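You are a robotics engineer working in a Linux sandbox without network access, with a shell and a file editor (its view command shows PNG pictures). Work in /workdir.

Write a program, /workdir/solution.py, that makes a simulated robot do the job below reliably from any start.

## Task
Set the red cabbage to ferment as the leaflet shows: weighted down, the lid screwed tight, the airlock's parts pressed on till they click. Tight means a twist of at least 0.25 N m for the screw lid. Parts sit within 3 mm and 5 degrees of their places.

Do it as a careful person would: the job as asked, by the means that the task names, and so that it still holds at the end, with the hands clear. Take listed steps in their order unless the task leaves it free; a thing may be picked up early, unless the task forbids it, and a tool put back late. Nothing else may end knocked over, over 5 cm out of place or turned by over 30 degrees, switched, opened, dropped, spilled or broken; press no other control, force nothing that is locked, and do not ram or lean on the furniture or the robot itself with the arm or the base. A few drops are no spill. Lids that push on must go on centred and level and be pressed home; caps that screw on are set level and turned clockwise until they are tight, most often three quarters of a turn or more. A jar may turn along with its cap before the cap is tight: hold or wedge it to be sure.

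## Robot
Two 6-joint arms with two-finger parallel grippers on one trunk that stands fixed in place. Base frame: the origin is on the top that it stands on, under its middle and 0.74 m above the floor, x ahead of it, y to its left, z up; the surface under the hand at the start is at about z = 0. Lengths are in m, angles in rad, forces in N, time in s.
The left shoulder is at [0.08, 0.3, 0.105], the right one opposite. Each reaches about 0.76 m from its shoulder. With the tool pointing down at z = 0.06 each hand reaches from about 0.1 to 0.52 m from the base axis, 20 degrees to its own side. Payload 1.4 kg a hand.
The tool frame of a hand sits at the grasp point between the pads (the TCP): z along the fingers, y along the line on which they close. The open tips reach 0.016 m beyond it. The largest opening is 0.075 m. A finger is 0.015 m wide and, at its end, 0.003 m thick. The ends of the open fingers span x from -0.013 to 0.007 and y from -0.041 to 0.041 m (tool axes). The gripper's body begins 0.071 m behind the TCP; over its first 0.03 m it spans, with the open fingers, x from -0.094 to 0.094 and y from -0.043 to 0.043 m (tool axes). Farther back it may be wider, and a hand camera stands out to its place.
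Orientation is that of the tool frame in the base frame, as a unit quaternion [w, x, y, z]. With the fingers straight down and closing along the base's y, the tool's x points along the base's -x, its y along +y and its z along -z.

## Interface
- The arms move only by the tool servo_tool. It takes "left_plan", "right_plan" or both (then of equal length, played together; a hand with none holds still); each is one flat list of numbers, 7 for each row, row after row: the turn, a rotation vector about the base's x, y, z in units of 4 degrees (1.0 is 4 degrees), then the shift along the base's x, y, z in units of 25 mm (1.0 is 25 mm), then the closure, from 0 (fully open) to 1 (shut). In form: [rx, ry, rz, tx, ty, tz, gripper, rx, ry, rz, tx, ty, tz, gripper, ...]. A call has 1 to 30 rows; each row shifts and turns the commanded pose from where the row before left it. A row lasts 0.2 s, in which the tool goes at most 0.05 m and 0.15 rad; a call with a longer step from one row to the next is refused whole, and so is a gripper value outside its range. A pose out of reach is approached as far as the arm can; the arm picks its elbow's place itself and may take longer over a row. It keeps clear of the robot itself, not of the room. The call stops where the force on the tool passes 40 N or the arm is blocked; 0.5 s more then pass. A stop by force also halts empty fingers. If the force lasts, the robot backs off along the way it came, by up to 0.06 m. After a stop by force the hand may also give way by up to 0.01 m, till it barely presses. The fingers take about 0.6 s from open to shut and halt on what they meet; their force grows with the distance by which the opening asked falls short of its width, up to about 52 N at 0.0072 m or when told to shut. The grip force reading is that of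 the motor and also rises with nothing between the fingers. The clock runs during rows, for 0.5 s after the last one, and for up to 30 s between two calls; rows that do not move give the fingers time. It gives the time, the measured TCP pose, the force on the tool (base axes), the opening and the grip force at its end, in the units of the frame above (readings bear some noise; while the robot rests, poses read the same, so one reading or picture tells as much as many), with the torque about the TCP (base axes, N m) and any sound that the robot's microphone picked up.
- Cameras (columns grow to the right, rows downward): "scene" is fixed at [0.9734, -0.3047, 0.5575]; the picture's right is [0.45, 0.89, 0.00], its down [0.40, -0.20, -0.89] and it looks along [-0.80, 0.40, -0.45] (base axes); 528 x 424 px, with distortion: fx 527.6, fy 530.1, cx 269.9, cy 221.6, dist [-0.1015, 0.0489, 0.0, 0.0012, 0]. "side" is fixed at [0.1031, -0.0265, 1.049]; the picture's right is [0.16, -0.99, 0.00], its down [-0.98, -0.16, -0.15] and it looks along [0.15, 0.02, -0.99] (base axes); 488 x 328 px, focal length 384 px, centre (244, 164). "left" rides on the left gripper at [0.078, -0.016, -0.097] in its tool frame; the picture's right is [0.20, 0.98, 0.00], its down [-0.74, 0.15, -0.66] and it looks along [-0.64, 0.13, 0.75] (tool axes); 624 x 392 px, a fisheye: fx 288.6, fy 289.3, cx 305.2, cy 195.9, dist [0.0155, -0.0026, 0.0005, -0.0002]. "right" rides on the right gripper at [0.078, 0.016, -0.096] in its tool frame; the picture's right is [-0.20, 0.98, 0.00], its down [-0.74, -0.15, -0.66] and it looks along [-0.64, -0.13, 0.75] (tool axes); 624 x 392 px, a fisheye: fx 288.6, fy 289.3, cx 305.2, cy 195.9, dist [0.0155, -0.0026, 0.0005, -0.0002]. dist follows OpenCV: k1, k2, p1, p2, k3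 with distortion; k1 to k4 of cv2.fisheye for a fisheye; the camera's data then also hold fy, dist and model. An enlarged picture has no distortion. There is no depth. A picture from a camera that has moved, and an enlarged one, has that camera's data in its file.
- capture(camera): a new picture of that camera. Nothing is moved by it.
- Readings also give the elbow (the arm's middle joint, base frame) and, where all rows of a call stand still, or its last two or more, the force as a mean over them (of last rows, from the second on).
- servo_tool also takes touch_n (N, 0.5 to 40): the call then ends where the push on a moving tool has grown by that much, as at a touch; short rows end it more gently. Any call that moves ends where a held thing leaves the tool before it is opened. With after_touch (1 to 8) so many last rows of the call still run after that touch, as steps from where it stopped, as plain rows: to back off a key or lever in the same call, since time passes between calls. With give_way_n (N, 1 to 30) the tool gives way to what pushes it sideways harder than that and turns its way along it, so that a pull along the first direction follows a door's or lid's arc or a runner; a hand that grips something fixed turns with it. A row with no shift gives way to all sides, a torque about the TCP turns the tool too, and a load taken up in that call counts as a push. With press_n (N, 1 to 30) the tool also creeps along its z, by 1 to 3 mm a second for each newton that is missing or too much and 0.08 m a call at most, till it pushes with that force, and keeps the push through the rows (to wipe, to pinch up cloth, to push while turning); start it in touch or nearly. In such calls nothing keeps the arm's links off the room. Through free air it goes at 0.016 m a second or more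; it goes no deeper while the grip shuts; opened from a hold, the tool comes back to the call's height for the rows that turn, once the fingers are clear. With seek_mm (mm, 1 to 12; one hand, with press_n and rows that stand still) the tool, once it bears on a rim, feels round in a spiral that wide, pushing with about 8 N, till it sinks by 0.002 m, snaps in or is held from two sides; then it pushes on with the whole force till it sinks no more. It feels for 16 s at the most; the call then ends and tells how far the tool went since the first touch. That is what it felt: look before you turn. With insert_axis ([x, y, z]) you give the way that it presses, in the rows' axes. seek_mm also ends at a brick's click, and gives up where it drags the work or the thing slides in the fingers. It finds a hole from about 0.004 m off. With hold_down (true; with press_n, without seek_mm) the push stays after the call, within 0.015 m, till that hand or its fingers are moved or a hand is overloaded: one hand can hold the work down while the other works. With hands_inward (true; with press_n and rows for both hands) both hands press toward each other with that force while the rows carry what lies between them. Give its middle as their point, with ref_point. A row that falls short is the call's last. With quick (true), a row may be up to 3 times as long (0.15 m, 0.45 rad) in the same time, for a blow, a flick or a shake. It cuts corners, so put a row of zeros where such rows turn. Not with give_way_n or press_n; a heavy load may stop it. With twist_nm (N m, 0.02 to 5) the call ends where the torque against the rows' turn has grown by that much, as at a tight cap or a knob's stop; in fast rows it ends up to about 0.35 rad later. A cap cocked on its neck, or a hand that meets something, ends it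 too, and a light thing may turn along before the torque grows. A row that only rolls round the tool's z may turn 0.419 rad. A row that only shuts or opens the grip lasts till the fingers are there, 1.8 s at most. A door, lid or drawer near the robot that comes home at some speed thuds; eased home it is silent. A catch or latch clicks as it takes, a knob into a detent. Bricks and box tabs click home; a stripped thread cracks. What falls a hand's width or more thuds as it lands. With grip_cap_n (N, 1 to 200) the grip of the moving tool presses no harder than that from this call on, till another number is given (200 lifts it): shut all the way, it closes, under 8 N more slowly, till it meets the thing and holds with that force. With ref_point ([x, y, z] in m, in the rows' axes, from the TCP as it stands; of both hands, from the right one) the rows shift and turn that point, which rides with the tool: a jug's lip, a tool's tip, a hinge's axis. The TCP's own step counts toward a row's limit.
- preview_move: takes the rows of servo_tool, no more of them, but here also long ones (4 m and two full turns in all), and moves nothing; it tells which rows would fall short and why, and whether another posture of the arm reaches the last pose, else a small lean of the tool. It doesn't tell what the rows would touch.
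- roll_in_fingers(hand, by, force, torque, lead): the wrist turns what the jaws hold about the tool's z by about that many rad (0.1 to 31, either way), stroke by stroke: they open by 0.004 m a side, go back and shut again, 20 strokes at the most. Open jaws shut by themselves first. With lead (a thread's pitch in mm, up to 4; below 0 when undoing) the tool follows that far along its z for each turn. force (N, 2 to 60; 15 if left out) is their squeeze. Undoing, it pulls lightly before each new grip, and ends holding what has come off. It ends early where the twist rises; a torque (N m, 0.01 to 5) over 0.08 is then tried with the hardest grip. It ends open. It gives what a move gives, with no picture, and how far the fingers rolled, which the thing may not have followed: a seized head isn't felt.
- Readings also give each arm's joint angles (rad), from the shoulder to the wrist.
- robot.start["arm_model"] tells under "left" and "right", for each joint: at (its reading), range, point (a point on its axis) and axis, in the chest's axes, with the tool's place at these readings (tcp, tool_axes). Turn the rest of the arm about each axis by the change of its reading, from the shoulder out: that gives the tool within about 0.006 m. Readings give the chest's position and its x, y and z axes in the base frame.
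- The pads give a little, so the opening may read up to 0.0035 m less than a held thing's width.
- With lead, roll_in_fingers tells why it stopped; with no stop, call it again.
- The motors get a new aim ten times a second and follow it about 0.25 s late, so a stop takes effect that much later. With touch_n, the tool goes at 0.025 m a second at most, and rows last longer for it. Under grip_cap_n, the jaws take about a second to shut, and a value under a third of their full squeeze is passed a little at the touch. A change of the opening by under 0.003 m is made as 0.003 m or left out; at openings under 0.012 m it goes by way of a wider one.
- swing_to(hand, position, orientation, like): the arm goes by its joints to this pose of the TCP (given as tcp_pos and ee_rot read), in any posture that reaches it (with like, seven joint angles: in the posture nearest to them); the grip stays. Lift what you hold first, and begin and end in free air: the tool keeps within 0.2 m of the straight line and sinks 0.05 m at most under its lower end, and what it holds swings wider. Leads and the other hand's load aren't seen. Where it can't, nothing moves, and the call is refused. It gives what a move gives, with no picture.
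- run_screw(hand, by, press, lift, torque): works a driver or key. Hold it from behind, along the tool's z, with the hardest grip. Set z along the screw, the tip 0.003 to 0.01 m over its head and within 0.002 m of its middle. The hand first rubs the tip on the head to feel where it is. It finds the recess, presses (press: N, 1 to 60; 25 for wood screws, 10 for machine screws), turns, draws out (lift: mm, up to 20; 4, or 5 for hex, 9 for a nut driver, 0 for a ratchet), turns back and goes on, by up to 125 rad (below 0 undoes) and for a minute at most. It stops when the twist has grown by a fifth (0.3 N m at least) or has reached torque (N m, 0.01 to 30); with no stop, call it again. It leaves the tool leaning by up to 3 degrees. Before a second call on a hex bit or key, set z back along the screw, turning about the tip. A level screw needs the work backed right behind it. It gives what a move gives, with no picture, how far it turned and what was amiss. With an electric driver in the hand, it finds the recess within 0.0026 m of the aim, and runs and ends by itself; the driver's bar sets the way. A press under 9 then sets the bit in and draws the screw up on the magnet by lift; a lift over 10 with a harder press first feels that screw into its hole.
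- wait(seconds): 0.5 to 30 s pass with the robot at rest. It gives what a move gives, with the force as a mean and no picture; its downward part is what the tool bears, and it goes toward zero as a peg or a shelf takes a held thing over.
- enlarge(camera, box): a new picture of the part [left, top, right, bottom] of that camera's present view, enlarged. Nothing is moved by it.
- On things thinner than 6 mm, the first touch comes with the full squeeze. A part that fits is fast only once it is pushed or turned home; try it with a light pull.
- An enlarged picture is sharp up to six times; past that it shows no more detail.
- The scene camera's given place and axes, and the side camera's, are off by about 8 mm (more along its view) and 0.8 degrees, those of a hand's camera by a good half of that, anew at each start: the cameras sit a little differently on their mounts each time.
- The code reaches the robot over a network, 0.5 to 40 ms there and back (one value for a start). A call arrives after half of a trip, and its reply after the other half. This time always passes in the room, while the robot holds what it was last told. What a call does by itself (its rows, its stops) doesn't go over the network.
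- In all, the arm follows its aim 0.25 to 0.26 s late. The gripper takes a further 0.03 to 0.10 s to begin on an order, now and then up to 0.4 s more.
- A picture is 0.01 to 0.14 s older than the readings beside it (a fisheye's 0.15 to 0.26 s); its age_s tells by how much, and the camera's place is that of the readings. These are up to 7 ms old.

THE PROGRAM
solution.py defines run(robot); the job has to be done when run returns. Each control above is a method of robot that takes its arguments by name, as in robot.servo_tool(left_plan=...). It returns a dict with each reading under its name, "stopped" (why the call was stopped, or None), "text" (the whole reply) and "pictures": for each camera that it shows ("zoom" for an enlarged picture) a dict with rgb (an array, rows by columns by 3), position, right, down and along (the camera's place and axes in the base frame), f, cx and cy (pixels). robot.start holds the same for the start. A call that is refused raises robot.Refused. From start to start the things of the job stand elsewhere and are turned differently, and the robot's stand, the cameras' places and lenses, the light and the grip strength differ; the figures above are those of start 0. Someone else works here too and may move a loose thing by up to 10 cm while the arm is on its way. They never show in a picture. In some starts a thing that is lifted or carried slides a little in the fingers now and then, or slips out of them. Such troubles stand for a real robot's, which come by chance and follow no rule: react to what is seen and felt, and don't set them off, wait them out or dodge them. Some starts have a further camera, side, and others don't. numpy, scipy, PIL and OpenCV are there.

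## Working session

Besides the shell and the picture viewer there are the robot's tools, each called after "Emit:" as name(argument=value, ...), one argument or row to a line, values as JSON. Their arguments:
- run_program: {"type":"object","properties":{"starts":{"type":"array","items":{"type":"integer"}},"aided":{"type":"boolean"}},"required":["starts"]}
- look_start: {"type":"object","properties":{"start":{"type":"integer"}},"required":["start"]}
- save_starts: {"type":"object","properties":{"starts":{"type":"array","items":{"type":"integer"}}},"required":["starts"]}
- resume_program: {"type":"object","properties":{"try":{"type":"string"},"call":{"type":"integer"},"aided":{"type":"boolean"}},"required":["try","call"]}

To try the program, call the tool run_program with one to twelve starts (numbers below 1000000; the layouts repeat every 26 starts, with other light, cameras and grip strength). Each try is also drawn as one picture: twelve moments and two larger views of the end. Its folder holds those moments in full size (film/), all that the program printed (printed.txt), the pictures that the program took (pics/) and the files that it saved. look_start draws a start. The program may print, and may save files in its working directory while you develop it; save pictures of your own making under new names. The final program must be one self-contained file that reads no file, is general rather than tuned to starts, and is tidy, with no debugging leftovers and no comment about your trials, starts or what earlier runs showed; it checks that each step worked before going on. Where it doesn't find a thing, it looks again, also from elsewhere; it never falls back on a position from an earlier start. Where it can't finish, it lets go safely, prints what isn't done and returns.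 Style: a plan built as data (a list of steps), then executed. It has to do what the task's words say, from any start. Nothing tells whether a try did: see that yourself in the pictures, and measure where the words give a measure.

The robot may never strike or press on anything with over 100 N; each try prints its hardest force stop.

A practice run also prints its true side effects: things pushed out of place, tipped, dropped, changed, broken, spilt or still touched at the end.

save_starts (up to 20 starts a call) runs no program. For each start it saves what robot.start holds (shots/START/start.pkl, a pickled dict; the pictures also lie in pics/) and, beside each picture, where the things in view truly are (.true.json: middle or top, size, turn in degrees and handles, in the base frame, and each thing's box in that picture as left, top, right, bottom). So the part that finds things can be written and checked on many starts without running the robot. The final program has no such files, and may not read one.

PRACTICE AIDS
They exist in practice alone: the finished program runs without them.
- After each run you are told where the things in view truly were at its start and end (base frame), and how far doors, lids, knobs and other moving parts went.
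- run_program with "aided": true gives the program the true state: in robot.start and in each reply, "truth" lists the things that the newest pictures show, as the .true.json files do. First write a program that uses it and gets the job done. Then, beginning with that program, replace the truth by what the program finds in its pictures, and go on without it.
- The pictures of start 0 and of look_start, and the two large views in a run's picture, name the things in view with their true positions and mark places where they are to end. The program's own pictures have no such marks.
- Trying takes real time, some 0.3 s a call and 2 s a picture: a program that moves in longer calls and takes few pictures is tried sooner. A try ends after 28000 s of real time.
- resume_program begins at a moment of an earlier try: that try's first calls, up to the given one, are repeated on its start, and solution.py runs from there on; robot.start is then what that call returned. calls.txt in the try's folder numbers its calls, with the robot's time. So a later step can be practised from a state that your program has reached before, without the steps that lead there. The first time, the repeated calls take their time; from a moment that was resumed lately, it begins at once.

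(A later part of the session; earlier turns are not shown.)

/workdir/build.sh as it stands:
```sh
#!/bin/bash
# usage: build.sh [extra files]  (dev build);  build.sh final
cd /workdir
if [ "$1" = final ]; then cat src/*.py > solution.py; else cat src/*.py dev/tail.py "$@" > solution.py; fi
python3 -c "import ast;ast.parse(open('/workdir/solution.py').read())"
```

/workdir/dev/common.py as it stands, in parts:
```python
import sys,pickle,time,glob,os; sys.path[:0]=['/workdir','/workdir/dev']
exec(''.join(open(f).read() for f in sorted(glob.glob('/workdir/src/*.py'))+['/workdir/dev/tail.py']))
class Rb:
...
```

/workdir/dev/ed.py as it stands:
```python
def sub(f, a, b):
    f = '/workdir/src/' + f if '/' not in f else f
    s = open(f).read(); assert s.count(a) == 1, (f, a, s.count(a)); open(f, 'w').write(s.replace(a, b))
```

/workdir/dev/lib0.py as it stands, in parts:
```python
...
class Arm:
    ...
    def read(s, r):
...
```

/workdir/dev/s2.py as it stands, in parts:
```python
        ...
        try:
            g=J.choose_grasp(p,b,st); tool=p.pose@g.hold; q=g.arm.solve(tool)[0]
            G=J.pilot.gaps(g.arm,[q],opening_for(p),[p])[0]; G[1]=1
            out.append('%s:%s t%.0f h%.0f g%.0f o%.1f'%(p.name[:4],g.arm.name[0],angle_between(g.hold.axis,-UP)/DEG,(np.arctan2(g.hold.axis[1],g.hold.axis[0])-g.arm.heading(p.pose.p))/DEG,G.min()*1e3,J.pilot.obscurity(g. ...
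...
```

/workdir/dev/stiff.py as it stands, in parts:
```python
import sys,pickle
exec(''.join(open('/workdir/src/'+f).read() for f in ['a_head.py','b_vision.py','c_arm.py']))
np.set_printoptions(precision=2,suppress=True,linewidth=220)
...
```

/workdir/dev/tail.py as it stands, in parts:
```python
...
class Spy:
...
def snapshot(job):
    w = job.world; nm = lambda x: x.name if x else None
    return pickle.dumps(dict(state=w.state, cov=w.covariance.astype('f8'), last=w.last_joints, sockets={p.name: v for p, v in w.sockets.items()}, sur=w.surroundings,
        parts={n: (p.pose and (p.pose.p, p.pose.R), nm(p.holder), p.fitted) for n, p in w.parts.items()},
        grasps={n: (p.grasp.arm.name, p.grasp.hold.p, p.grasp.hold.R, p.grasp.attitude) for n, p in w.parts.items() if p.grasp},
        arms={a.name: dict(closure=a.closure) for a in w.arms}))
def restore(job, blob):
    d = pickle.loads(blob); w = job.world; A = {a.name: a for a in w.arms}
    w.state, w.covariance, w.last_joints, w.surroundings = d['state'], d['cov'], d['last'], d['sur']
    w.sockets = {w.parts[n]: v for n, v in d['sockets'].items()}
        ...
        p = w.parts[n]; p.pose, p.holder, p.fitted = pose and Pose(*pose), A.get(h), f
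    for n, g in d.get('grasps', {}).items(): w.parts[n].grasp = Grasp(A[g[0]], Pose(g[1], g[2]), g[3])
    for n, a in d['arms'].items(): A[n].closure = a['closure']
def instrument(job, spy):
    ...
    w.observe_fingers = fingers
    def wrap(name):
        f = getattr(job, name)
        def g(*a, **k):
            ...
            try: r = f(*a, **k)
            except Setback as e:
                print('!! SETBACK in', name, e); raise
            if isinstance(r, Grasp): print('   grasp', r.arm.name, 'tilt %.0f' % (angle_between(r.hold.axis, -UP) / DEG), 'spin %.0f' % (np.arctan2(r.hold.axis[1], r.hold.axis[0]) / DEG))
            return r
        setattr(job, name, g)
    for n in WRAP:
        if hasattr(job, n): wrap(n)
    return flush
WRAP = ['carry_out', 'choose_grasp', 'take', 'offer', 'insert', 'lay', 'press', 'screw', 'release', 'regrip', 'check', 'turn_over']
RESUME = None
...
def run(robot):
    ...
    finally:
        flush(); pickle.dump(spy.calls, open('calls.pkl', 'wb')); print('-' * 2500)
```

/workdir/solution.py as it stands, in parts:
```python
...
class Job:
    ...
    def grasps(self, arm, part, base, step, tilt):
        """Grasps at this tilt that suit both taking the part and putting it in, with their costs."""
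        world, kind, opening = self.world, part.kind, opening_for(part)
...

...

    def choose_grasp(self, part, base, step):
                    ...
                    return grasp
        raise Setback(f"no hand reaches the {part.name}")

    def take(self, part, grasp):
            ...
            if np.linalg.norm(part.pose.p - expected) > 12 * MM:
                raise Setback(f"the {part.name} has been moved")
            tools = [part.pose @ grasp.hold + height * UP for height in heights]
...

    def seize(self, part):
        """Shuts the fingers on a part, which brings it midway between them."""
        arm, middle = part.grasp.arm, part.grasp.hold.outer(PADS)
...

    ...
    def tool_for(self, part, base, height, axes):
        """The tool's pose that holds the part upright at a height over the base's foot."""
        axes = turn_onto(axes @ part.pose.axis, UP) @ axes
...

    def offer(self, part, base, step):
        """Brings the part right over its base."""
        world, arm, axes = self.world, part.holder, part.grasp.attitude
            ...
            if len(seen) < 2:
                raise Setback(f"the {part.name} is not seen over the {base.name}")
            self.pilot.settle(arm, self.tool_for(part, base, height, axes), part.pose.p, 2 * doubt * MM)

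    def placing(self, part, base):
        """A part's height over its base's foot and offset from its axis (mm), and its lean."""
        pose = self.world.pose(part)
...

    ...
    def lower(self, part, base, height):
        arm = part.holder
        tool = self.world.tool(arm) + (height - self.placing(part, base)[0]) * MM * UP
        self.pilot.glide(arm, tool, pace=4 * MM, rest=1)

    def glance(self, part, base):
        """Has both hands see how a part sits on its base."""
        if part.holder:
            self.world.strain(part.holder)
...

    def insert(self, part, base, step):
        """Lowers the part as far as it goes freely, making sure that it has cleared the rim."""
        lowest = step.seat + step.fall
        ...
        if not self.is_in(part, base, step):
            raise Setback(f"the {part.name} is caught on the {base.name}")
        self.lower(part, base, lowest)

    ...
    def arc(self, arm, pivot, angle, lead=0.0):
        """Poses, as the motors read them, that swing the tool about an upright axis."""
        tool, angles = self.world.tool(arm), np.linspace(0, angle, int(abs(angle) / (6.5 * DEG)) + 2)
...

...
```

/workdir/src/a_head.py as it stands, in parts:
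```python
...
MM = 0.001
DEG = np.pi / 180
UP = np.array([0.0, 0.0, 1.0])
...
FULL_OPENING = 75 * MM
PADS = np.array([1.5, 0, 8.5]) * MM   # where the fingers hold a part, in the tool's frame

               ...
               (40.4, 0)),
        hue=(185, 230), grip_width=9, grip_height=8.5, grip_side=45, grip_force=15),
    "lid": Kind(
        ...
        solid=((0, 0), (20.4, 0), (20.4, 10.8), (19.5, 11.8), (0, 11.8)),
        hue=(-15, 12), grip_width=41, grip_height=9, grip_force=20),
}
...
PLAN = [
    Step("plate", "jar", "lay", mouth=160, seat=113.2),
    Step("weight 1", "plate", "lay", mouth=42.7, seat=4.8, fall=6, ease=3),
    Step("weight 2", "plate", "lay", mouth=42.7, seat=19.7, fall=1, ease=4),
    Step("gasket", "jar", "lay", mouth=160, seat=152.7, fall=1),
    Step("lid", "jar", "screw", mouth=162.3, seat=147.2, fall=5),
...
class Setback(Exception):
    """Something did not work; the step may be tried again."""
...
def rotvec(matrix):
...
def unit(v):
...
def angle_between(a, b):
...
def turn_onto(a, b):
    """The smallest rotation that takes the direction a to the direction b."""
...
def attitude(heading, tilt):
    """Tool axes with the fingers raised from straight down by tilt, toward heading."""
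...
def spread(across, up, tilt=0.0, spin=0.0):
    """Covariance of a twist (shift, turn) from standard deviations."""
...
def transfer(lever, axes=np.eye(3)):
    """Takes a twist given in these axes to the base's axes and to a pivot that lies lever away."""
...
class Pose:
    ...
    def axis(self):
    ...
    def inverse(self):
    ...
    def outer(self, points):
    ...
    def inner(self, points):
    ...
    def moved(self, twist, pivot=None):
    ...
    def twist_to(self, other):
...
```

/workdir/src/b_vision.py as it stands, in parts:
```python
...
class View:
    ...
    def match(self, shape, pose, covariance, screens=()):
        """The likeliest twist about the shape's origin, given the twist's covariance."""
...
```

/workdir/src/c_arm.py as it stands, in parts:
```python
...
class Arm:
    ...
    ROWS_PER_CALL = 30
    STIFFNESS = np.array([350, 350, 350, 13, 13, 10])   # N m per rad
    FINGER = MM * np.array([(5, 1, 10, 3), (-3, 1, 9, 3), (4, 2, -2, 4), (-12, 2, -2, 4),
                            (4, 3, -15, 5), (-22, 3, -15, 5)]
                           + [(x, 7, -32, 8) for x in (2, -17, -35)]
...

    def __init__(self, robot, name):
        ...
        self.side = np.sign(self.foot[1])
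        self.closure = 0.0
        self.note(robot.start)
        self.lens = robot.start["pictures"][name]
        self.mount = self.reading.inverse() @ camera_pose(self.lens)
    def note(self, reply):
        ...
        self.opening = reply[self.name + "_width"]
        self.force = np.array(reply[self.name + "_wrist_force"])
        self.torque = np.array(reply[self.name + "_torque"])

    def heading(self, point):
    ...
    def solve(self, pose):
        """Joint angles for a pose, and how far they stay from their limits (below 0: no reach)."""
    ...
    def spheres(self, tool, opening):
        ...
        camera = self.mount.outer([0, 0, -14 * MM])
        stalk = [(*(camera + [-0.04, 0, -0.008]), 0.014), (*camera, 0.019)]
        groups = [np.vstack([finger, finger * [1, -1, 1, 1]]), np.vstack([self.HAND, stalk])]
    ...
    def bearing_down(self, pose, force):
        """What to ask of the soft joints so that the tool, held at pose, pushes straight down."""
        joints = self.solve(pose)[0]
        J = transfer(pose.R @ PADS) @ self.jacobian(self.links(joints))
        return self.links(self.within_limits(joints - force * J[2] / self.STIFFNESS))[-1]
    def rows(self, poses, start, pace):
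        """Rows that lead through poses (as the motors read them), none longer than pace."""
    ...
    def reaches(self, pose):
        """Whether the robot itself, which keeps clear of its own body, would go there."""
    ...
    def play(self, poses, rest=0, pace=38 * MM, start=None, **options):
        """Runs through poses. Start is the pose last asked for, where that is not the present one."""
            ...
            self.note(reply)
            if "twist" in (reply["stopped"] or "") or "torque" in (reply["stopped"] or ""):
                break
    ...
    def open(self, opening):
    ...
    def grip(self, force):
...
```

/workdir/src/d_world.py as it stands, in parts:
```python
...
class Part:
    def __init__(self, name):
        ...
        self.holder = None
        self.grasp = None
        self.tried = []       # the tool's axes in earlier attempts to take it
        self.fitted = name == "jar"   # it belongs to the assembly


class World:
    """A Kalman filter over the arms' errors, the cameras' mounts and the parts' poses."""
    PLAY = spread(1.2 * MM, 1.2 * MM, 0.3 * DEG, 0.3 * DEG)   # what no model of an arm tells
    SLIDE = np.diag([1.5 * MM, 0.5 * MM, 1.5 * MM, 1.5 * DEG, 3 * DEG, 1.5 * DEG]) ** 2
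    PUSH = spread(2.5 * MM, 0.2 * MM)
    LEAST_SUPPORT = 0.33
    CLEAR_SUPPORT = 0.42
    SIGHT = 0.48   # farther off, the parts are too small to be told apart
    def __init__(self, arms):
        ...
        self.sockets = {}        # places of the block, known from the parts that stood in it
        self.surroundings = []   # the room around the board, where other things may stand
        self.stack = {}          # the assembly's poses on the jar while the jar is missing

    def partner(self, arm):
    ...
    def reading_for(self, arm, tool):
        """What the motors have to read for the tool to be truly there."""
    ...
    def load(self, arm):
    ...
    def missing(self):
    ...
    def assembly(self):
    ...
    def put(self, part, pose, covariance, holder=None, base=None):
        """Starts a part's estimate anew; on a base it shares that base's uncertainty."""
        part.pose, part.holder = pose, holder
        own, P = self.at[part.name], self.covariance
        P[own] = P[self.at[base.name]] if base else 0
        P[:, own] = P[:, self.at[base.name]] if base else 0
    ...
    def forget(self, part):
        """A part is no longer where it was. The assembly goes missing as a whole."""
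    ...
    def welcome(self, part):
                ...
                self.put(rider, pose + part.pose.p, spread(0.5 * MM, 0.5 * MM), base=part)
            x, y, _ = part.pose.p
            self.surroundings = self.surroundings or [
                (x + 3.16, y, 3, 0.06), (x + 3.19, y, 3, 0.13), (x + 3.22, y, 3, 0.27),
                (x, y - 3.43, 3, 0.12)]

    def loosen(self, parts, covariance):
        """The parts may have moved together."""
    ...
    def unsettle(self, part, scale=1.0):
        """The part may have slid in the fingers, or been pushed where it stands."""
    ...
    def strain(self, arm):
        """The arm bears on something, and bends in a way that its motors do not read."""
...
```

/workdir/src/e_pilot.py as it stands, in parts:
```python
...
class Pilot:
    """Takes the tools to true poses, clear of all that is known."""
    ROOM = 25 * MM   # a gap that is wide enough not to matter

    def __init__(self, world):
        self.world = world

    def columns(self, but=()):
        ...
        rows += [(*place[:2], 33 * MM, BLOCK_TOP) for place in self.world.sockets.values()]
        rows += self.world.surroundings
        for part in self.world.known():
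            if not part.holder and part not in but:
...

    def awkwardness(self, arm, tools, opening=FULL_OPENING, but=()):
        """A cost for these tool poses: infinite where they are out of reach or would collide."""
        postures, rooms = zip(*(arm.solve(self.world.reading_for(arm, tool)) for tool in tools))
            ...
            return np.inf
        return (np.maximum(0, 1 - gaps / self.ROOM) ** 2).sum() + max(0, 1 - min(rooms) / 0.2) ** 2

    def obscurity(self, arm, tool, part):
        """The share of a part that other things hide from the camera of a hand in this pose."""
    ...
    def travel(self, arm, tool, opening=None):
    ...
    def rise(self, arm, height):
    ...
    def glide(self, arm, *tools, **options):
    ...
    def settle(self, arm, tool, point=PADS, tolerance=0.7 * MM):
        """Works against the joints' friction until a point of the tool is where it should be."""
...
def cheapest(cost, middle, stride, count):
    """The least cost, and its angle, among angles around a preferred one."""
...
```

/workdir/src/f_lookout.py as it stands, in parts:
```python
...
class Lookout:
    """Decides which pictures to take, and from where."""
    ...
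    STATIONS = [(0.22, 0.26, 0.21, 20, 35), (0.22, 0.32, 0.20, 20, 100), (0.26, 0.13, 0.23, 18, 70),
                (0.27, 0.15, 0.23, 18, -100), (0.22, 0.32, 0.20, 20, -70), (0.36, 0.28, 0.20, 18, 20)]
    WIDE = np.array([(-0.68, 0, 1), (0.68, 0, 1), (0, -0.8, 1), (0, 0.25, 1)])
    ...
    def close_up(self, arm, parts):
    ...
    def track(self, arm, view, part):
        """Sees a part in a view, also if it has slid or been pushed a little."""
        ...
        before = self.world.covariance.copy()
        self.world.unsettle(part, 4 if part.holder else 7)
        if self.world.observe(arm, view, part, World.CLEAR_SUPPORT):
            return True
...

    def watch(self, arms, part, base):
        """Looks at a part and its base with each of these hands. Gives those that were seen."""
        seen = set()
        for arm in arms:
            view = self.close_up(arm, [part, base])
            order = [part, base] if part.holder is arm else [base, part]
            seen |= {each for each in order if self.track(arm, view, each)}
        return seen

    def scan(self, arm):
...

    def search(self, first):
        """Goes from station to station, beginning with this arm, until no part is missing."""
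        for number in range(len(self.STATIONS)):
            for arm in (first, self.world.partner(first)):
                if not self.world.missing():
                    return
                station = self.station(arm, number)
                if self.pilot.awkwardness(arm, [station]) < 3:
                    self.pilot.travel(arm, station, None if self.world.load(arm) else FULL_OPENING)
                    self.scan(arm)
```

View /workdir/pics/m.png

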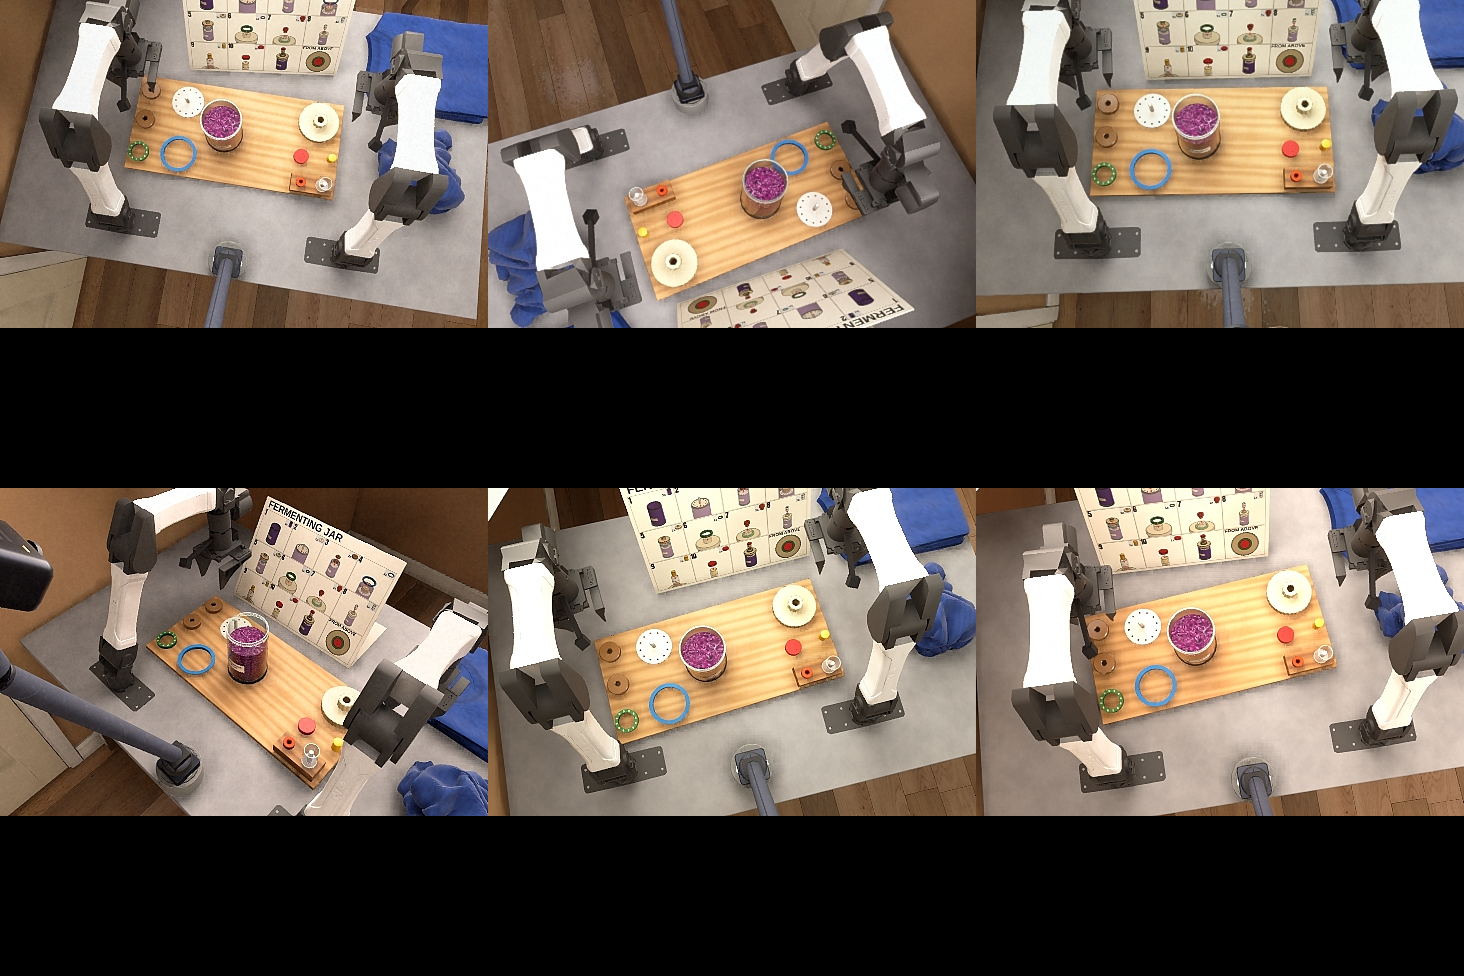

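```bash
cd /workdir && cp -r src src_v1 && cat > src/g_job.py <<'E'
# ---------------------------------------------------------------- handling a part

def hold_of(kind, spin, tilt, side):
    """The tool's pose in the frame of a part that it holds."""
    axes = attitude(spin, tilt)
    pads = kind.grip_height * MM * UP + side * kind.grip_side * MM * axes[:, 1]
    return Pose(pads - axes @ PADS, axes)


@dataclass
class Grasp:
    arm: Arm
    taking: Pose    # the tool in the part's frame where the part waits
    putting: Pose   # the same where the part is to go


class Hands:
    """Takes parts and lets go of them."""

    def __init__(self, world, pilot, lookout):
        self.world, self.pilot, self.lookout = world, pilot, lookout

    def grasps(self, arm, part, base, step, tilt):
        """Grasps at this tilt that suit both taking the part and putting it in, with their costs."""
        world, kind, opening = self.world, part.kind, part.opening()
        sweep = [-STROKE / 2, STROKE / 2] if step.action == "screw" else [0]
        for side in (-1, 1) if kind.grip_side else (0,):
            def putting(spin):
                tools = [hold_of(kind, spin + turn, tilt, side) + base.pose.outer(height * MM * UP)
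                         for height in (step.mouth + 12, step.seat) for turn in sweep]
                return self.pilot.awkwardness(arm, tools, opening,
                                              [part, *world.arms, *world.assembly()],
                                              0.4 if step.action == "press" else 0.2)

            put_cost, heading = cheapest(putting, arm.heading(base.pose.p), 15 * DEG, 1)
            for turn in np.arange(-108, 109, 12) * DEG if put_cost < np.inf else ():
                hold = hold_of(kind, arm.heading(part.pose.p) + turn, tilt, side)
                tool = part.pose @ hold
                cost = self.pilot.awkwardness(arm, [tool, tool + 35 * MM * UP], opening,
                                              [part, *world.arms])
                if cost < np.inf:
                    repeats = sum(np.linalg.norm(rotvec(tool.R @ R.T)) < 0.35 for R in part.tried)
                    cost += put_cost + 3 * tilt + 0.2 * turn ** 2 + 0.3 * repeats ** 2
                    cost += 3 * self.pilot.obscurity(arm, tool + 12 * MM * UP, part)
                    yield cost, Grasp(arm, hold, hold_of(kind, heading + sweep[-1], tilt, side))

    def choose_grasp(self, arm, part, base, step):
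        options = []
        for tilt in np.arange(10, 61, 5) * DEG:
            options += self.grasps(arm, part, base, step, tilt)
            if len(options) > 45:
                break
        for _, grasp in sorted(options, key=lambda option: option[0]):
            nearest = part.pose @ grasp.taking + 4 * MM * unit(arm.foot - part.pose.p)
            if arm.reaches(self.world.reading_for(arm, nearest)):
                return grasp
        return None

    def take(self, arm, part, hold):
        """Comes down on a part, looking at it on the way, and grips it."""
        hover = part.shape.height - part.kind.grip_height * MM + 30 * MM
        part.tried.append((part.pose @ hold).R)
        self.pilot.travel(arm, part.pose @ hold + hover * UP, part.opening())
        for heights in ((hover, 12 * MM), (12 * MM, MM)):
            expected = part.pose.p
            self.world.unsettle(part)
            self.lookout.locate(arm, part)
            if np.linalg.norm(part.pose.p - expected) > 12 * MM:
                raise Setback(f"the {part.name} has been moved")
            tools = [part.pose @ hold + height * UP for height in heights]
            self.pilot.glide(arm, *tools, pace=10 * MM, rest=1)
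        self.seize(arm, part, hold)

    def seize(self, arm, part, hold):
        """Shuts the fingers on a part, which brings it midway between them."""
        self.pilot.settle(arm, part.pose @ hold, tolerance=MM)
        arm.grip(part.kind.grip_force)
        width = part.kind.grip_width
        if not 0.6 * width < arm.opening / MM < width + 5:   # rubber gives in the grip
            arm.open(max(part.opening(), arm.opening + 8 * MM))
            self.world.forget(part)
            raise Setback(f"the fingers missed the {part.name}")
        held = self.world.tool(arm).inverse() @ part.pose
        aside = held.outer(hold.outer(PADS))[1]
        self.world.put(part, held + [0, -aside, 0], np.zeros((6, 6)), holder=arm)
        self.world.unsettle(part, 0.7)

    def let_go(self, part, pose, gap, base=None):
        """Opens the fingers; the part should come to rest in this pose."""
        part.holder.open(part.opening(gap))
        self.world.strain(part.holder)
        self.world.put(part, pose, World.DROP, base=base)

    def check_load(self, arm):
        """Notices a part that has slipped out, as the fingers then shut all the way."""
        part = self.world.load(arm)
        if part and arm.opening < 3 * MM:
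            self.world.forget(part)
            raise Setback(f"the {part.name} has slipped out of the fingers")

    def put_back(self, part):
        """Sets a part down where it was taken from."""
        arm, tool = part.holder, part.taken_from @ part.grasp.taking
        self.pilot.travel(arm, tool + 40 * MM * UP)
        self.pilot.glide(arm, tool + 2 * MM * UP, pace=6 * MM, rest=1)
        self.let_go(part, part.taken_from, 9)


# ---------------------------------------------------------------- the job

class Job:
    ATTEMPTS = 6
    LEAD = 4.2 * MM              # of the lid's thread
    TWIST = 0.4                  # N m, well over what counts as tight
    PUSHES = (12, 19, 26, 32)    # N, tried in turn on a push fit

    def __init__(self, robot):
        self.troubles = (Setback, robot.Refused)
        self.world = World([Arm(robot, "left"), Arm(robot, "right")])
        self.pilot = Pilot(self.world)
        self.lookout = Lookout(self.world, self.pilot)
        self.hands = Hands(self.world, self.pilot, self.lookout)
        self.worker = self.world.arms[0]

    def fetch(self, part, base, step):
        """Picks the part up, with the nearer hand if that one can."""
        for arm in sorted(self.world.arms, key=lambda a: np.linalg.norm(a.foot - part.pose.p)):
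            self.worker = arm
            self.lookout.make_way(self.world.partner(arm), part)
            part.grasp = self.hands.choose_grasp(arm, part, base, step)
            if part.grasp:
                self.hands.take(arm, part, part.grasp.taking)
                part.taken_from = self.world.pose(part)
                self.pilot.rise(arm, (40 if part.kind.rest else 15) * MM)
                return
        raise Setback(f"no hand reaches the {part.name}")

    def tool_for(self, part, base, height):
        """The tool's pose that holds the part upright at a height over the base's foot."""
        axes = part.grasp.putting.R
        axes = turn_onto(axes @ part.pose.axis, UP) @ axes
        return Pose(base.pose.outer(height * MM * UP) - axes @ part.pose.p, axes)

    def offer(self, part, base, step):
        """Brings the part right over its base."""
        world, arm = self.world, part.holder
        self.pilot.travel(arm, self.tool_for(part, base, step.mouth + 22))
        self.lookout.stand_by(world.partner(arm))
        for height, doubt in ((step.mouth + 9, 1), (step.mouth + 2.5, 0.4)):
            self.hands.check_load(arm)
            world.unsettle(base, doubt)
            world.unsettle(part, doubt)
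            seen = self.lookout.watch([world.partner(arm), arm], part, base)
            if base not in seen:
                world.forget(base)
            if len(seen) < 2:
                raise Setback(f"the {part.name} is not seen over the {base.name}")
            self.pilot.settle(arm, self.tool_for(part, base, height), part.pose.p, 2 * doubt * MM)
        arm.heard = ""

    def placing(self, part, base):
        """A part's height over its base's foot and offset from its axis (mm), and its lean."""
        pose = self.world.pose(part)
        x, y, z = base.pose.inner(pose.p) / MM
        return z, np.hypot(x, y), angle_between(pose.axis, UP)

    def is_in(self, part, base, step):
        height, offset, lean = self.placing(part, base)
        highest = max(step.mouth - 2, step.seat + step.fall + 2.5)
        return step.seat - 8 < height < highest and offset < 5 and lean < 12 * DEG

    def lower(self, part, base, height):
        way = self.placing(part, base)[0] - height
        if way > 0.5:
            tool = self.world.tool(part.holder) + -way * MM * UP
            self.pilot.glide(part.holder, tool, pace=4 * MM, rest=1)

    def glance(self, part, base):
        """Has both hands see how a part sits on its base."""
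        if part.holder:
            self.world.strain(part.holder)
            self.world.unsettle(part)
        self.world.unsettle(base, 0.4)
        return self.lookout.watch([self.world.partner(self.worker), self.worker], part, base)

    def insert(self, part, base, step):
        """Lowers the part as far as it goes freely, making sure that it has cleared the rim."""
        lowest = step.seat + step.fall
        self.lower(part, base, max(step.mouth - 7, lowest))
        self.glance(part, base)
        if not self.is_in(part, base, step):
            raise Setback(f"the {part.name} is caught on the {base.name}")
        self.lower(part, base, lowest)

    def leave(self, part, base, height, gap):
        self.hands.let_go(part, Pose(base.pose.outer(height * MM * UP)), gap, base)

    def lay(self, part, base, step):
        """Leaves the part on its seat and takes the hand up clear of it."""
        world, arm = self.world, part.holder
        self.leave(part, base, step.seat, step.ease)
        top = max(each.pose.p[2] + each.shape.height for each in world.assembly())
        self.pilot.rise(arm, top + 28 * MM - world.tool(arm).p[2])

    def press(self, part, base, step):
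        """Pushes the part straight down, harder and harder, until it is heard to click."""
        arm = part.holder
        asked = arm.reading
        home = asked + (step.seat - self.placing(part, base)[0]) * MM * UP
        for force in self.PUSHES:
            if arm.has_heard_click():
                break
            start, asked = asked, arm.bearing_down(home, force)
            arm.play([asked], start=start, pace=8 * MM, rest=1)
            home.p[2] = min(home.p[2], arm.reading.p[2] + force * arm.GIVE)   # the pads may slide
        arm.play([home], start=asked, pace=15 * MM)
        if not arm.has_heard_click():
            raise Setback(f"the {part.name} has not clicked")
        self.lay(part, base, step)

    def swing(self, arm, pivot, angle, lead=0.0):
        """Poses, as the motors read them, that swing the tool about an upright axis."""
        tool, count = self.world.tool(arm), int(abs(angle) / (6.5 * DEG)) + 2
        screw = np.r_[lead / (2 * np.pi) * UP, UP]
        return [self.world.reading_for(arm, tool.moved(turn * screw, pivot))
                for turn in np.linspace(0, angle, count)]

    def screw(self, part, base, step):
        """Turns the lid clockwise until it is tight. Bearing down on it keeps the jar still."""
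        arm, world = part.holder, self.world
        for force in np.linspace(7, 20, 16):
            pivot = world.pose(part).outer(part.kind.grip_height * MM * UP)
            free = self.swing(arm, pivot, -STROKE, self.LEAD)
            loaded = [arm.bearing_down(pose, force) for pose in free]
            arm.play(loaded[:1], start=free[0], pace=15 * MM)
            if arm.play(loaded[1:], start=loaded[0], twist_nm=self.TWIST)["stopped"]:
                return self.lay(part, base, step)
            arm.play(free[-1:], start=loaded[-1], pace=20 * MM)
            self.leave(part, base, self.placing(part, base)[0], 9)
            self.glance(part, base)
            arm.play([each + 2 * MM * UP for each in self.swing(arm, part.pose.p, STROKE)], rest=1)
            self.lookout.watch([arm], part, base)
            self.hands.seize(arm, part, part.grasp.putting)
        raise Setback(f"the {part.name} does not get tight")

    def inspect(self, part, base, step):
        """Makes sure that the part sits where it should."""
        if part not in self.glance(part, base):
            self.world.loosen([part], 16 * World.DROP)
            if part not in self.glance(part, base):
                part.fitted = False
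                self.world.forget(part)
                raise Setback(f"the {part.name} is not seen on the {base.name}")
        height, offset, lean = self.placing(part, base)
        proud = height + part.shape.radius / MM * np.sin(lean) - step.seat
        if proud > max(3.5, 0.6 * step.fall) or offset > 5:
            raise Setback(f"the {part.name} sits askew on the {base.name}")

    def recover(self, part, base, step):
        """After a setback, finds out whether the part is still held, and unloads the arm."""
        arm = part.holder
        arm.play([], rest=2)
        if base.pose and self.is_in(part, base, step):
            height = max(self.placing(part, base)[0], step.seat)
            self.leave(part, base, step.seat if step.action == "lay" else height, step.ease)
        self.hands.check_load(arm)

    def carry_out(self, step):
        """Takes a step from whatever state it is in to its end."""
        part, base = self.world.parts[step.part], self.world.parts[step.base]
        if part.holder:
            self.recover(part, base, step)
        self.lookout.search(self.worker, [part, base])
        if part.fitted:
            self.hands.take(self.worker, part, part.grasp.putting)
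        elif not part.holder:
            self.fetch(part, base, step)
        if not self.is_in(part, base, step):
            self.offer(part, base, step)
        self.insert(part, base, step)
        getattr(self, step.action)(part, base, step)
        self.inspect(part, base, step)

    def achieve(self, step):
        for _ in range(self.ATTEMPTS):
            try:
                self.carry_out(step)
                return True
            except self.troubles as trouble:
                print(f"Setback with the {step.part}: {trouble}")
        return False

    def retire(self, arm):
        """Sets down what the hand still holds and takes it clear."""
        try:
            if part := self.world.load(arm):
                self.hands.put_back(part)
            self.pilot.travel(arm, self.lookout.station(arm, 0))
        except self.troubles as trouble:
            print(f"The {arm.name} hand could not withdraw: {trouble}")

    def work(self, plan):
        left = list(plan)
        while left and self.achieve(left[0]):
            left.pop(0)
        for arm in (self.worker, self.world.partner(self.worker)):
            self.retire(arm)
        print("Not done: " + ", ".join(step.part for step in left) if left else "Done.")


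def run(robot):
    Job(robot).work(PLAN)
E
PYTHONPATH=dev python3 - <<'E'
from ed import sub
sub('a_head.py',"PADS = np.array","STROKE = 75 * DEG   # how far the lid is turned with one grip\nPADS = np.array")
sub('a_head.py',"grip_width=9, grip_height=8.5,","grip_width=9, grip_height=10.5,")
sub('a_head.py',"seat=152.7, fall=1)","seat=152.7, fall=4.5)")
sub('a_head.py',"grip_width=41, grip_height=9, grip_force=20","grip_width=41, grip_height=9, grip_force=28")
sub('c_arm.py',"   # N m per rad\n","   # N m per rad\n    GIVE = 0.35 * MM   # per N, of the links and the pads\n")
sub('c_arm.py',"        self.closure = 0.0\n","        self.closure = 0.0\n        self.heard = \"\"\n")
sub('c_arm.py',"""        self.force = np.array(reply[self.name + "_wrist_force"])
        self.torque = np.array(reply[self.name + "_torque"])
""","""        self.heard += str(reply.get("heard", ""))

    def has_heard_click(self):
        return "snap" in self.heard or "click" in self.heard
""")
sub('c_arm.py',"(*camera, 0.019)]","(*camera, 0.019),\n                 (*(self.mount.p - 0.023 * UP), 0.025)]")
sub('c_arm.py',"        joints = self.solve(pose)[0]\n        J = transfer(pose.R","        joints = self.solve(pose + -force * self.GIVE * UP)[0]\n        J = transfer(pose.R")
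sub('c_arm.py',"""if "twist" in (reply["stopped"] or "") or "torque" in (reply["stopped"] or ""):""","""if "twist_nm" in options and "torque" in (reply["stopped"] or ""):""")
sub('d_world.py',"""        self.grasp = None
""","""        self.grasp = None
        self.taken_from = None
""")
sub('d_world.py',"""   # it belongs to the assembly
""","""   # it belongs to the assembly

    def opening(self, gap=9):
        return min((self.kind.grip_width + 2 * gap) * MM, FULL_OPENING)
""")
sub('d_world.py',"    PUSH = spread(2.5 * MM, 0.2 * MM)\n","    PUSH = spread(2.5 * MM, 0.2 * MM)\n    DROP = spread(MM, 2 * MM, 1.5 * DEG)\n")
sub('d_world.py',"""        part.pose, part.holder = pose, holder
""","""        part.pose, part.holder = pose, holder
        part.fitted = base is not None or part.name == "jar"
""")
sub('d_world.py',"""            x, y, _ = part.pose.p
            self.surroundings = self.surroundings or [
                (x + 3.16, y, 3, 0.06), (x + 3.19, y, 3, 0.13), (x + 3.22, y, 3, 0.27),
                (x, y - 3.43, 3, 0.12)]
""","""            self.middle = self.middle or part.pose
""")
sub('d_world.py',"        self.surroundings = []   # the room around the board, where other things may stand\n","        self.middle = None       # where the jar first stood\n")
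sub('e_pilot.py',"   # a gap that is wide enough not to matter\n","""   # a gap that is wide enough not to matter
    # Off the board other things may stand: direction (x, y), distance from the jar, and height.
    OUTSKIRTS = [(1, 0, 0.16, 0.06), (1, 0, 0.19, 0.13), (1, 0, 0.22, 0.27), (0, -1, 0.43, 0.12),
                 (0, 1, 0.52, 2.0)]
""")
sub('e_pilot.py',"        rows += self.world.surroundings\n","""        for x, y, distance, top in self.OUTSKIRTS if self.world.middle else ():
            rows.append((*self.world.middle.p[:2] + (distance + 3) * np.array([x, y]), 3, top))
""")
sub('e_pilot.py',"opening=FULL_OPENING, but=()):\n        \"\"\"A cost","opening=FULL_OPENING, but=(), joint_room=0.2):\n        \"\"\"A cost")
sub('e_pilot.py',"        return (np.maximum(0, 1 - gaps / self.ROOM) ** 2).sum() + max(0, 1 - min(rooms) / 0.2) ** 2","        return (np.maximum(0, 1 - np.r_[gaps / self.ROOM, min(rooms) / joint_room]) ** 2).sum()")
sub('f_lookout.py',"""        self.world.unsettle(part, 4 if part.holder else 7)
""","""        self.world.strain(arm)
        self.world.unsettle(part, 4 if part.holder else 7)
""")
sub('f_lookout.py',"(0.36, 0.28, 0.20, 18, 20)]","(0.36, 0.28, 0.20, 18, 20),\n                (0.245, 0.45, 0.22, 22, 0)]")
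sub('f_lookout.py','''    def search(self, first):
        """Goes from station to station, beginning with this arm, until no part is missing."""
        for number in range(len(self.STATIONS)):
            for arm in (first, self.world.partner(first)):
                if not self.world.missing():
                    return
''','''    def make_way(self, arm, part):
        """Takes the idle hand to where it does not hinder the other one in fetching a part."""
        if np.linalg.norm(part.pose.p - arm.foot) < 0.3:
            self.pilot.travel(arm, self.station(arm, -1))
        else:
            self.stand_by(arm)

    def search(self, first, needed):
        """Goes from station to station, beginning with this arm, while a needed part is missing."""
        if all(part.pose for part in needed):
            return
        for number in range(len(self.STATIONS)):
            for arm in (first, self.world.partner(first)):
                if not self.world.missing():
                    return
''')
sub('f_lookout.py',"""                    self.scan(arm)
""","""                    self.scan(arm)
        for part in needed:
            if not part.pose:
                raise Setback(f"the {part.name} is nowhere to be seen")
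""")
t='/workdir/dev/tail.py'
sub(t,"sur=w.surroundings,","sur=w.middle and w.middle.p, worker=job.worker.name, homes={n: (p.taken_from.p, p.taken_from.R) for n, p in w.parts.items() if p.taken_from},")
sub(t,"p.grasp.hold.p, p.grasp.hold.R, p.grasp.attitude)","p.grasp.taking.p, p.grasp.taking.R, p.grasp.putting.p, p.grasp.putting.R)")
sub(t,"w.state, w.covariance, w.last_joints, w.surroundings = d['state'], d['cov'], d['last'], d['sur']","""w.state, w.covariance, w.last_joints = d['state'], d['cov'], d['last']; job.worker = A[d.get('worker', 'left')]
    w.middle = None if d['sur'] is None or not len(d['sur']) else Pose(d['sur']) if len(d['sur']) == 3 else Pose([d['sur'][3][0], d['sur'][0][1], .012])
    for n, h in d.get('homes', {}).items(): w.parts[n].taken_from = Pose(*h)""")
sub(t,"Grasp(A[g[0]], Pose(g[1], g[2]), g[3])","Grasp(A[g[0]], Pose(g[1], g[2]), Pose(*g[3:]) if len(g) > 4 else Pose(R=g[3]))")
sub(t,"""    def wrap(name):
        f = getattr(job, name)""","""    def wrap(owner, name):
        f = getattr(owner, name)""")
sub(t,"        setattr(job, name, g)","        setattr(owner, name, g)")
sub(t,"        if hasattr(job, n): wrap(n)","        for o in (job, job.hands):\n            if hasattr(o, n): wrap(o, n)")
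sub(t,"(angle_between(r.hold.axis, -UP) / DEG), 'spin %.0f' % (np.arctan2(r.hold.axis[1], r.hold.axis[0]) / DEG))","(angle_between(r.taking.axis, -UP) / DEG), 'spin %.0f' % (np.arctan2(r.taking.axis[1], r.taking.axis[0]) / DEG))")
sub(t,"'release', 'regrip', 'check', 'turn_over']","'inspect', 'recover', 'retire', 'put_back', 'turn_over']")
sub(t,"print('-' * 2500)","print('-' * 1600)")
E
./build.sh; export OMP_NUM_THREADS=1 OPENBLAS_NUM_THREADS=1
sed -i 's/g=J.choose_grasp(p,b,st); tool=p.pose@g.hold/g=next(filter(None,(J.hands.choose_grasp(a,p,b,st) for a in sorted(W.arms,key=lambda a:np.linalg.norm(a.foot-p.pose.p))))); g.hold=g.taking; tool=p.pose@g.hold/; s/opening_for(p)/p.opening()/; s/except Setback/except StopIteration/' dev/s2.py; python3 dev/s2.py 3 12 8 18
```

```text
3 [0.26 0.05] plat:l t20 h-0 g35 o0.0 | weig:l t15 h-0 g31 o0.0 | weig:l t15 h12 g28 o0.0 | gask:l t20 h48 g20 o0.0 | lid:r t30 h12 g22 o0.0 | ring:l t20 h36 g7 o0.0 | bung:r t35 h-60 g3 o0.0 | cup:r t35 h-36 g0 o0.0 | floa:r t40 h-36 g14 o0.0 | cap:r t35 h-60 g9 o0.0 17s
12 [0.27 0.05] plat:l t20 h0 g34 o0.0 | weig:l t15 h0 g38 o0.0 | weig:l t15 h12 g29 o0.0 | gask:l t20 h48 g20 o0.0 | lid:r t35 h-24 g31 o0.0 | ring:l t20 h36 g9 o0.0 | bung:r t35 h-72 g3 o0.0 | cup:r t35 h-36 g18 o0.0 | floa:r t40 h-24 g21 o0.0 | cap:r t40 h-60 g4 o0.0 16s
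8 [0.28 0.05] plat:l t20 h-0 g34 o0.0 | weig:l t15 h0 g20 o0.0 | weig:l t15 h0 g47 o0.0 | gask:l t20 h-12 g20 o0.0 | lid:r t35 h12 g23 o0.0 | ring:l t25 h36 g25 o0.0 | bung:r t35 h-72 g3 o0.0 | cup:r t35 h-36 g14 o0.0 | floa:r t40 h-24 g21 o0.0 | cap:r t40 h84 g9 o0.0 16s
18 [0.37 0.06] plat:l t25 h-0 g32 o0.0 | weig:l t20 h0 g39 o0.0 | weig:l t20 h-0 g48 o0.0 | gask:l t20 h0 g35 o0.0 | lid:r t40 h24 g27 o0.0 | ring:l t25 h12 g28 o0.0 | bung:r t40 h-84 g3 o0.0 | cup:r t45 h-24 g17 o0.0 | floa:r t45 h0 g21 o0.0 | cap:r t45 h84 g7 o0.0 17s
```

```bash
cd /workdir && PYTHONPATH=dev python3 - <<'E'
from ed import sub
import re
s=open('/workdir/src/g_job.py').read()
def cut(s,a,b):
    i=s.index(a); j=s.index(b,i); return s[:i],s[j:]
x,y=cut(s,'    def check_load','    def put_back'); s=x+y
x,y=cut(s,'    def inspect','    def achieve')
s=x+'''    def is_seated(self, part, base, step):
        if part not in self.glance(part, base):
            self.world.loosen([part], 16 * World.DROP)
            if part not in self.glance(part, base):
                part.fitted = False
                self.world.forget(part)
                raise Setback(f"the {part.name} is not seen on the {base.name}")
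        height, offset, lean = self.placing(part, base)
        proud = height + part.shape.radius / MM * np.sin(lean) - step.seat
        return proud < max(3.5, 0.6 * step.fall) and offset < 5

    def recover(self, part, base, step):
        """After a setback, lets go of a part that is in its base, and notices one that slipped."""
        part.holder.play([], rest=2)
        slipped = part.holder.opening < 3 * MM
        over = base.pose and self.placing(part, base)[1] < 15
        if over and (slipped or self.is_in(part, base, step)):
            self.lay(part, base, step)
        elif slipped:
            self.world.forget(part)

    def carry_out(self, step):
        """Takes a step from whatever state it is in to its end."""
        part, base = self.world.parts[step.part], self.world.parts[step.base]
        if part.holder:
            self.recover(part, base, step)
        self.lookout.search(self.worker, [part, base])
        if part.fitted:
            if self.is_seated(part, base, step) and step.action == "lay":
                return
            self.hands.take(self.worker, part, part.grasp.putting)
        elif not part.holder:
            self.fetch(part, base, step)
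        if not self.is_in(part, base, step):
            self.offer(part, base, step)
        self.insert(part, base, step)
        getattr(self, step.action)(part, base, step)
        if not self.is_seated(part, base, step):
            raise Setback(f"the {part.name} sits askew on the {base.name}")

'''+y
open('/workdir/src/g_job.py','w').write(s)
sub('g_job.py',"        self.lookout.stand_by(world.partner(arm))\n","")
sub('g_job.py',"            self.hands.check_load(arm)\n","")
sub('g_job.py',"seen = self.lookout.watch([world.partner(arm), arm], part, base)","seen = self.lookout.watch_with_both(arm, part, base)")
sub('g_job.py',"return self.lookout.watch([self.world.partner(self.worker), self.worker], part, base)","return self.lookout.watch_with_both(self.worker, part, base)")
sub('g_job.py',"self.lookout.watch([arm], part, base)","self.lookout.watch(arm, part, base)")
sub('g_job.py',"ATTEMPTS = 6","ATTEMPTS = 7")
sub('f_lookout.py','''    def watch(self, arms, part, base):
        """Looks at a part and its base with each of these hands. Gives those that were seen."""
        seen = set()
        for arm in arms:
            view = self.close_up(arm, [part, base])
            order = [part, base] if part.holder is arm else [base, part]
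            seen |= {each for each in order if self.track(arm, view, each)}
        return seen
''','''    def watch(self, arm, part, base):
        """Looks at a part and its base. Gives those that were seen."""
        view = self.close_up(arm, [part, base])
        order = [part, base] if part.holder is arm else [base, part]
        return {each for each in order if self.track(arm, view, each)}

    def watch_with_both(self, worker, part, base):
        onlooker = self.world.partner(worker)
        self.stand_by(onlooker)
        return self.watch(onlooker, part, base) | self.watch(worker, part, base)
''')
sub('/workdir/dev/tail.py',"'inspect', 'recover'","'is_seated', 'recover'")
sub('/workdir/dev/tail.py',"            if isinstance(r, Grasp)","            if name == 'is_seated': print('   SEAT', a[0].name, r, np.array(job.placing(*a[:2])) / [1, 1, DEG] - [a[2].seat, 0, 0])\n            if isinstance(r, Grasp)")
E
grep -n "def stand_by" -A18 src/f_lookout.py
```

```text
70:    def stand_by(self, arm):
71-        """Takes the idle hand to where it sees the jar's top across the other hand's view."""
72-        jar = self.world.parts["jar"].pose.p
73-
74-        def post(heading):
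75-            place = jar + [-0.19 * np.cos(heading), -0.19 * np.sin(heading), 0.23]
76-            outward = rot(10 * DEG * np.cross(unit(place - arm.foot - place[2] * UP), UP))
77-            return Pose(place, outward @ attitude(heading, 24 * DEG))
78-
79-        def cost(heading):
80-            return self.pilot.awkwardness(arm, [post(heading)])
81-
82-        tool = post(cheapest(cost, arm.heading(jar) - arm.side * 10 * DEG, 10 * DEG, 5)[1])
83-        if np.linalg.norm(self.world.tool(arm).twist_to(tool) * np.repeat([1, 0.2], 3)) > 45 * MM:
84-            self.pilot.travel(arm, tool, FULL_OPENING)
85-
86-    def make_way(self, arm, part):
87-        """Takes the idle hand to where it does not hinder the other one in fetching a part."""
88-        if np.linalg.norm(part.pose.p - arm.foot) < 0.3:
```

```bash
cd /workdir && PYTHONPATH=dev python3 - <<'E'
from ed import sub
sub('f_lookout.py','''        tool = post(cheapest(cost, arm.heading(jar) - arm.side * 10 * DEG, 10 * DEG, 5)[1])
        if np.linalg.norm(self.world.tool(arm).twist_to(tool) * np.repeat([1, 0.2], 3)) > 45 * MM:
            self.pilot.travel(arm, tool, FULL_OPENING)
''','''        tool = self.world.tool(arm)
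        nearest = post(np.arctan2(jar[1] - tool.p[1], jar[0] - tool.p[0]))
        if np.linalg.norm(tool.twist_to(nearest) * np.repeat([1, 0.2], 3)) > 40 * MM:
            _, heading = cheapest(cost, arm.heading(jar) - arm.side * 10 * DEG, 10 * DEG, 5)
            self.pilot.travel(arm, post(heading), FULL_OPENING)
''')
E
cat > sm.sh <<'E'
#!/bin/bash
# summary of setbacks per run prefix
for d in /workdir/runs/$1*; do echo -n "--- $(basename $d) $(grep -E '^  #[0-9]+ t' $d/printed.txt | tail -1 | cut -c1-17) "; awk '{ if (match($0,/[#@][0-9]+/)) n=substr($0,RSTART+1,RLENGTH-1)+0; if ($0 ~ /^== carry_out/) printf "%s@%d ", substr($5,1,4), n; if ($0 ~ /SETBACK in carry_out/) {sub(/!! SETBACK in carry_out /,""); print "\n   !!" n, $0}; if ($0 ~ /heard: (thud|crack)/) printf "[THUD%d] ", n; if ($0 ~ /Error|Not done|Refused|^Done|could not withdraw/) print $0 }' $d/printed.txt | cut -c1-220; done
E
./build.sh
```

```text
(no output)
```

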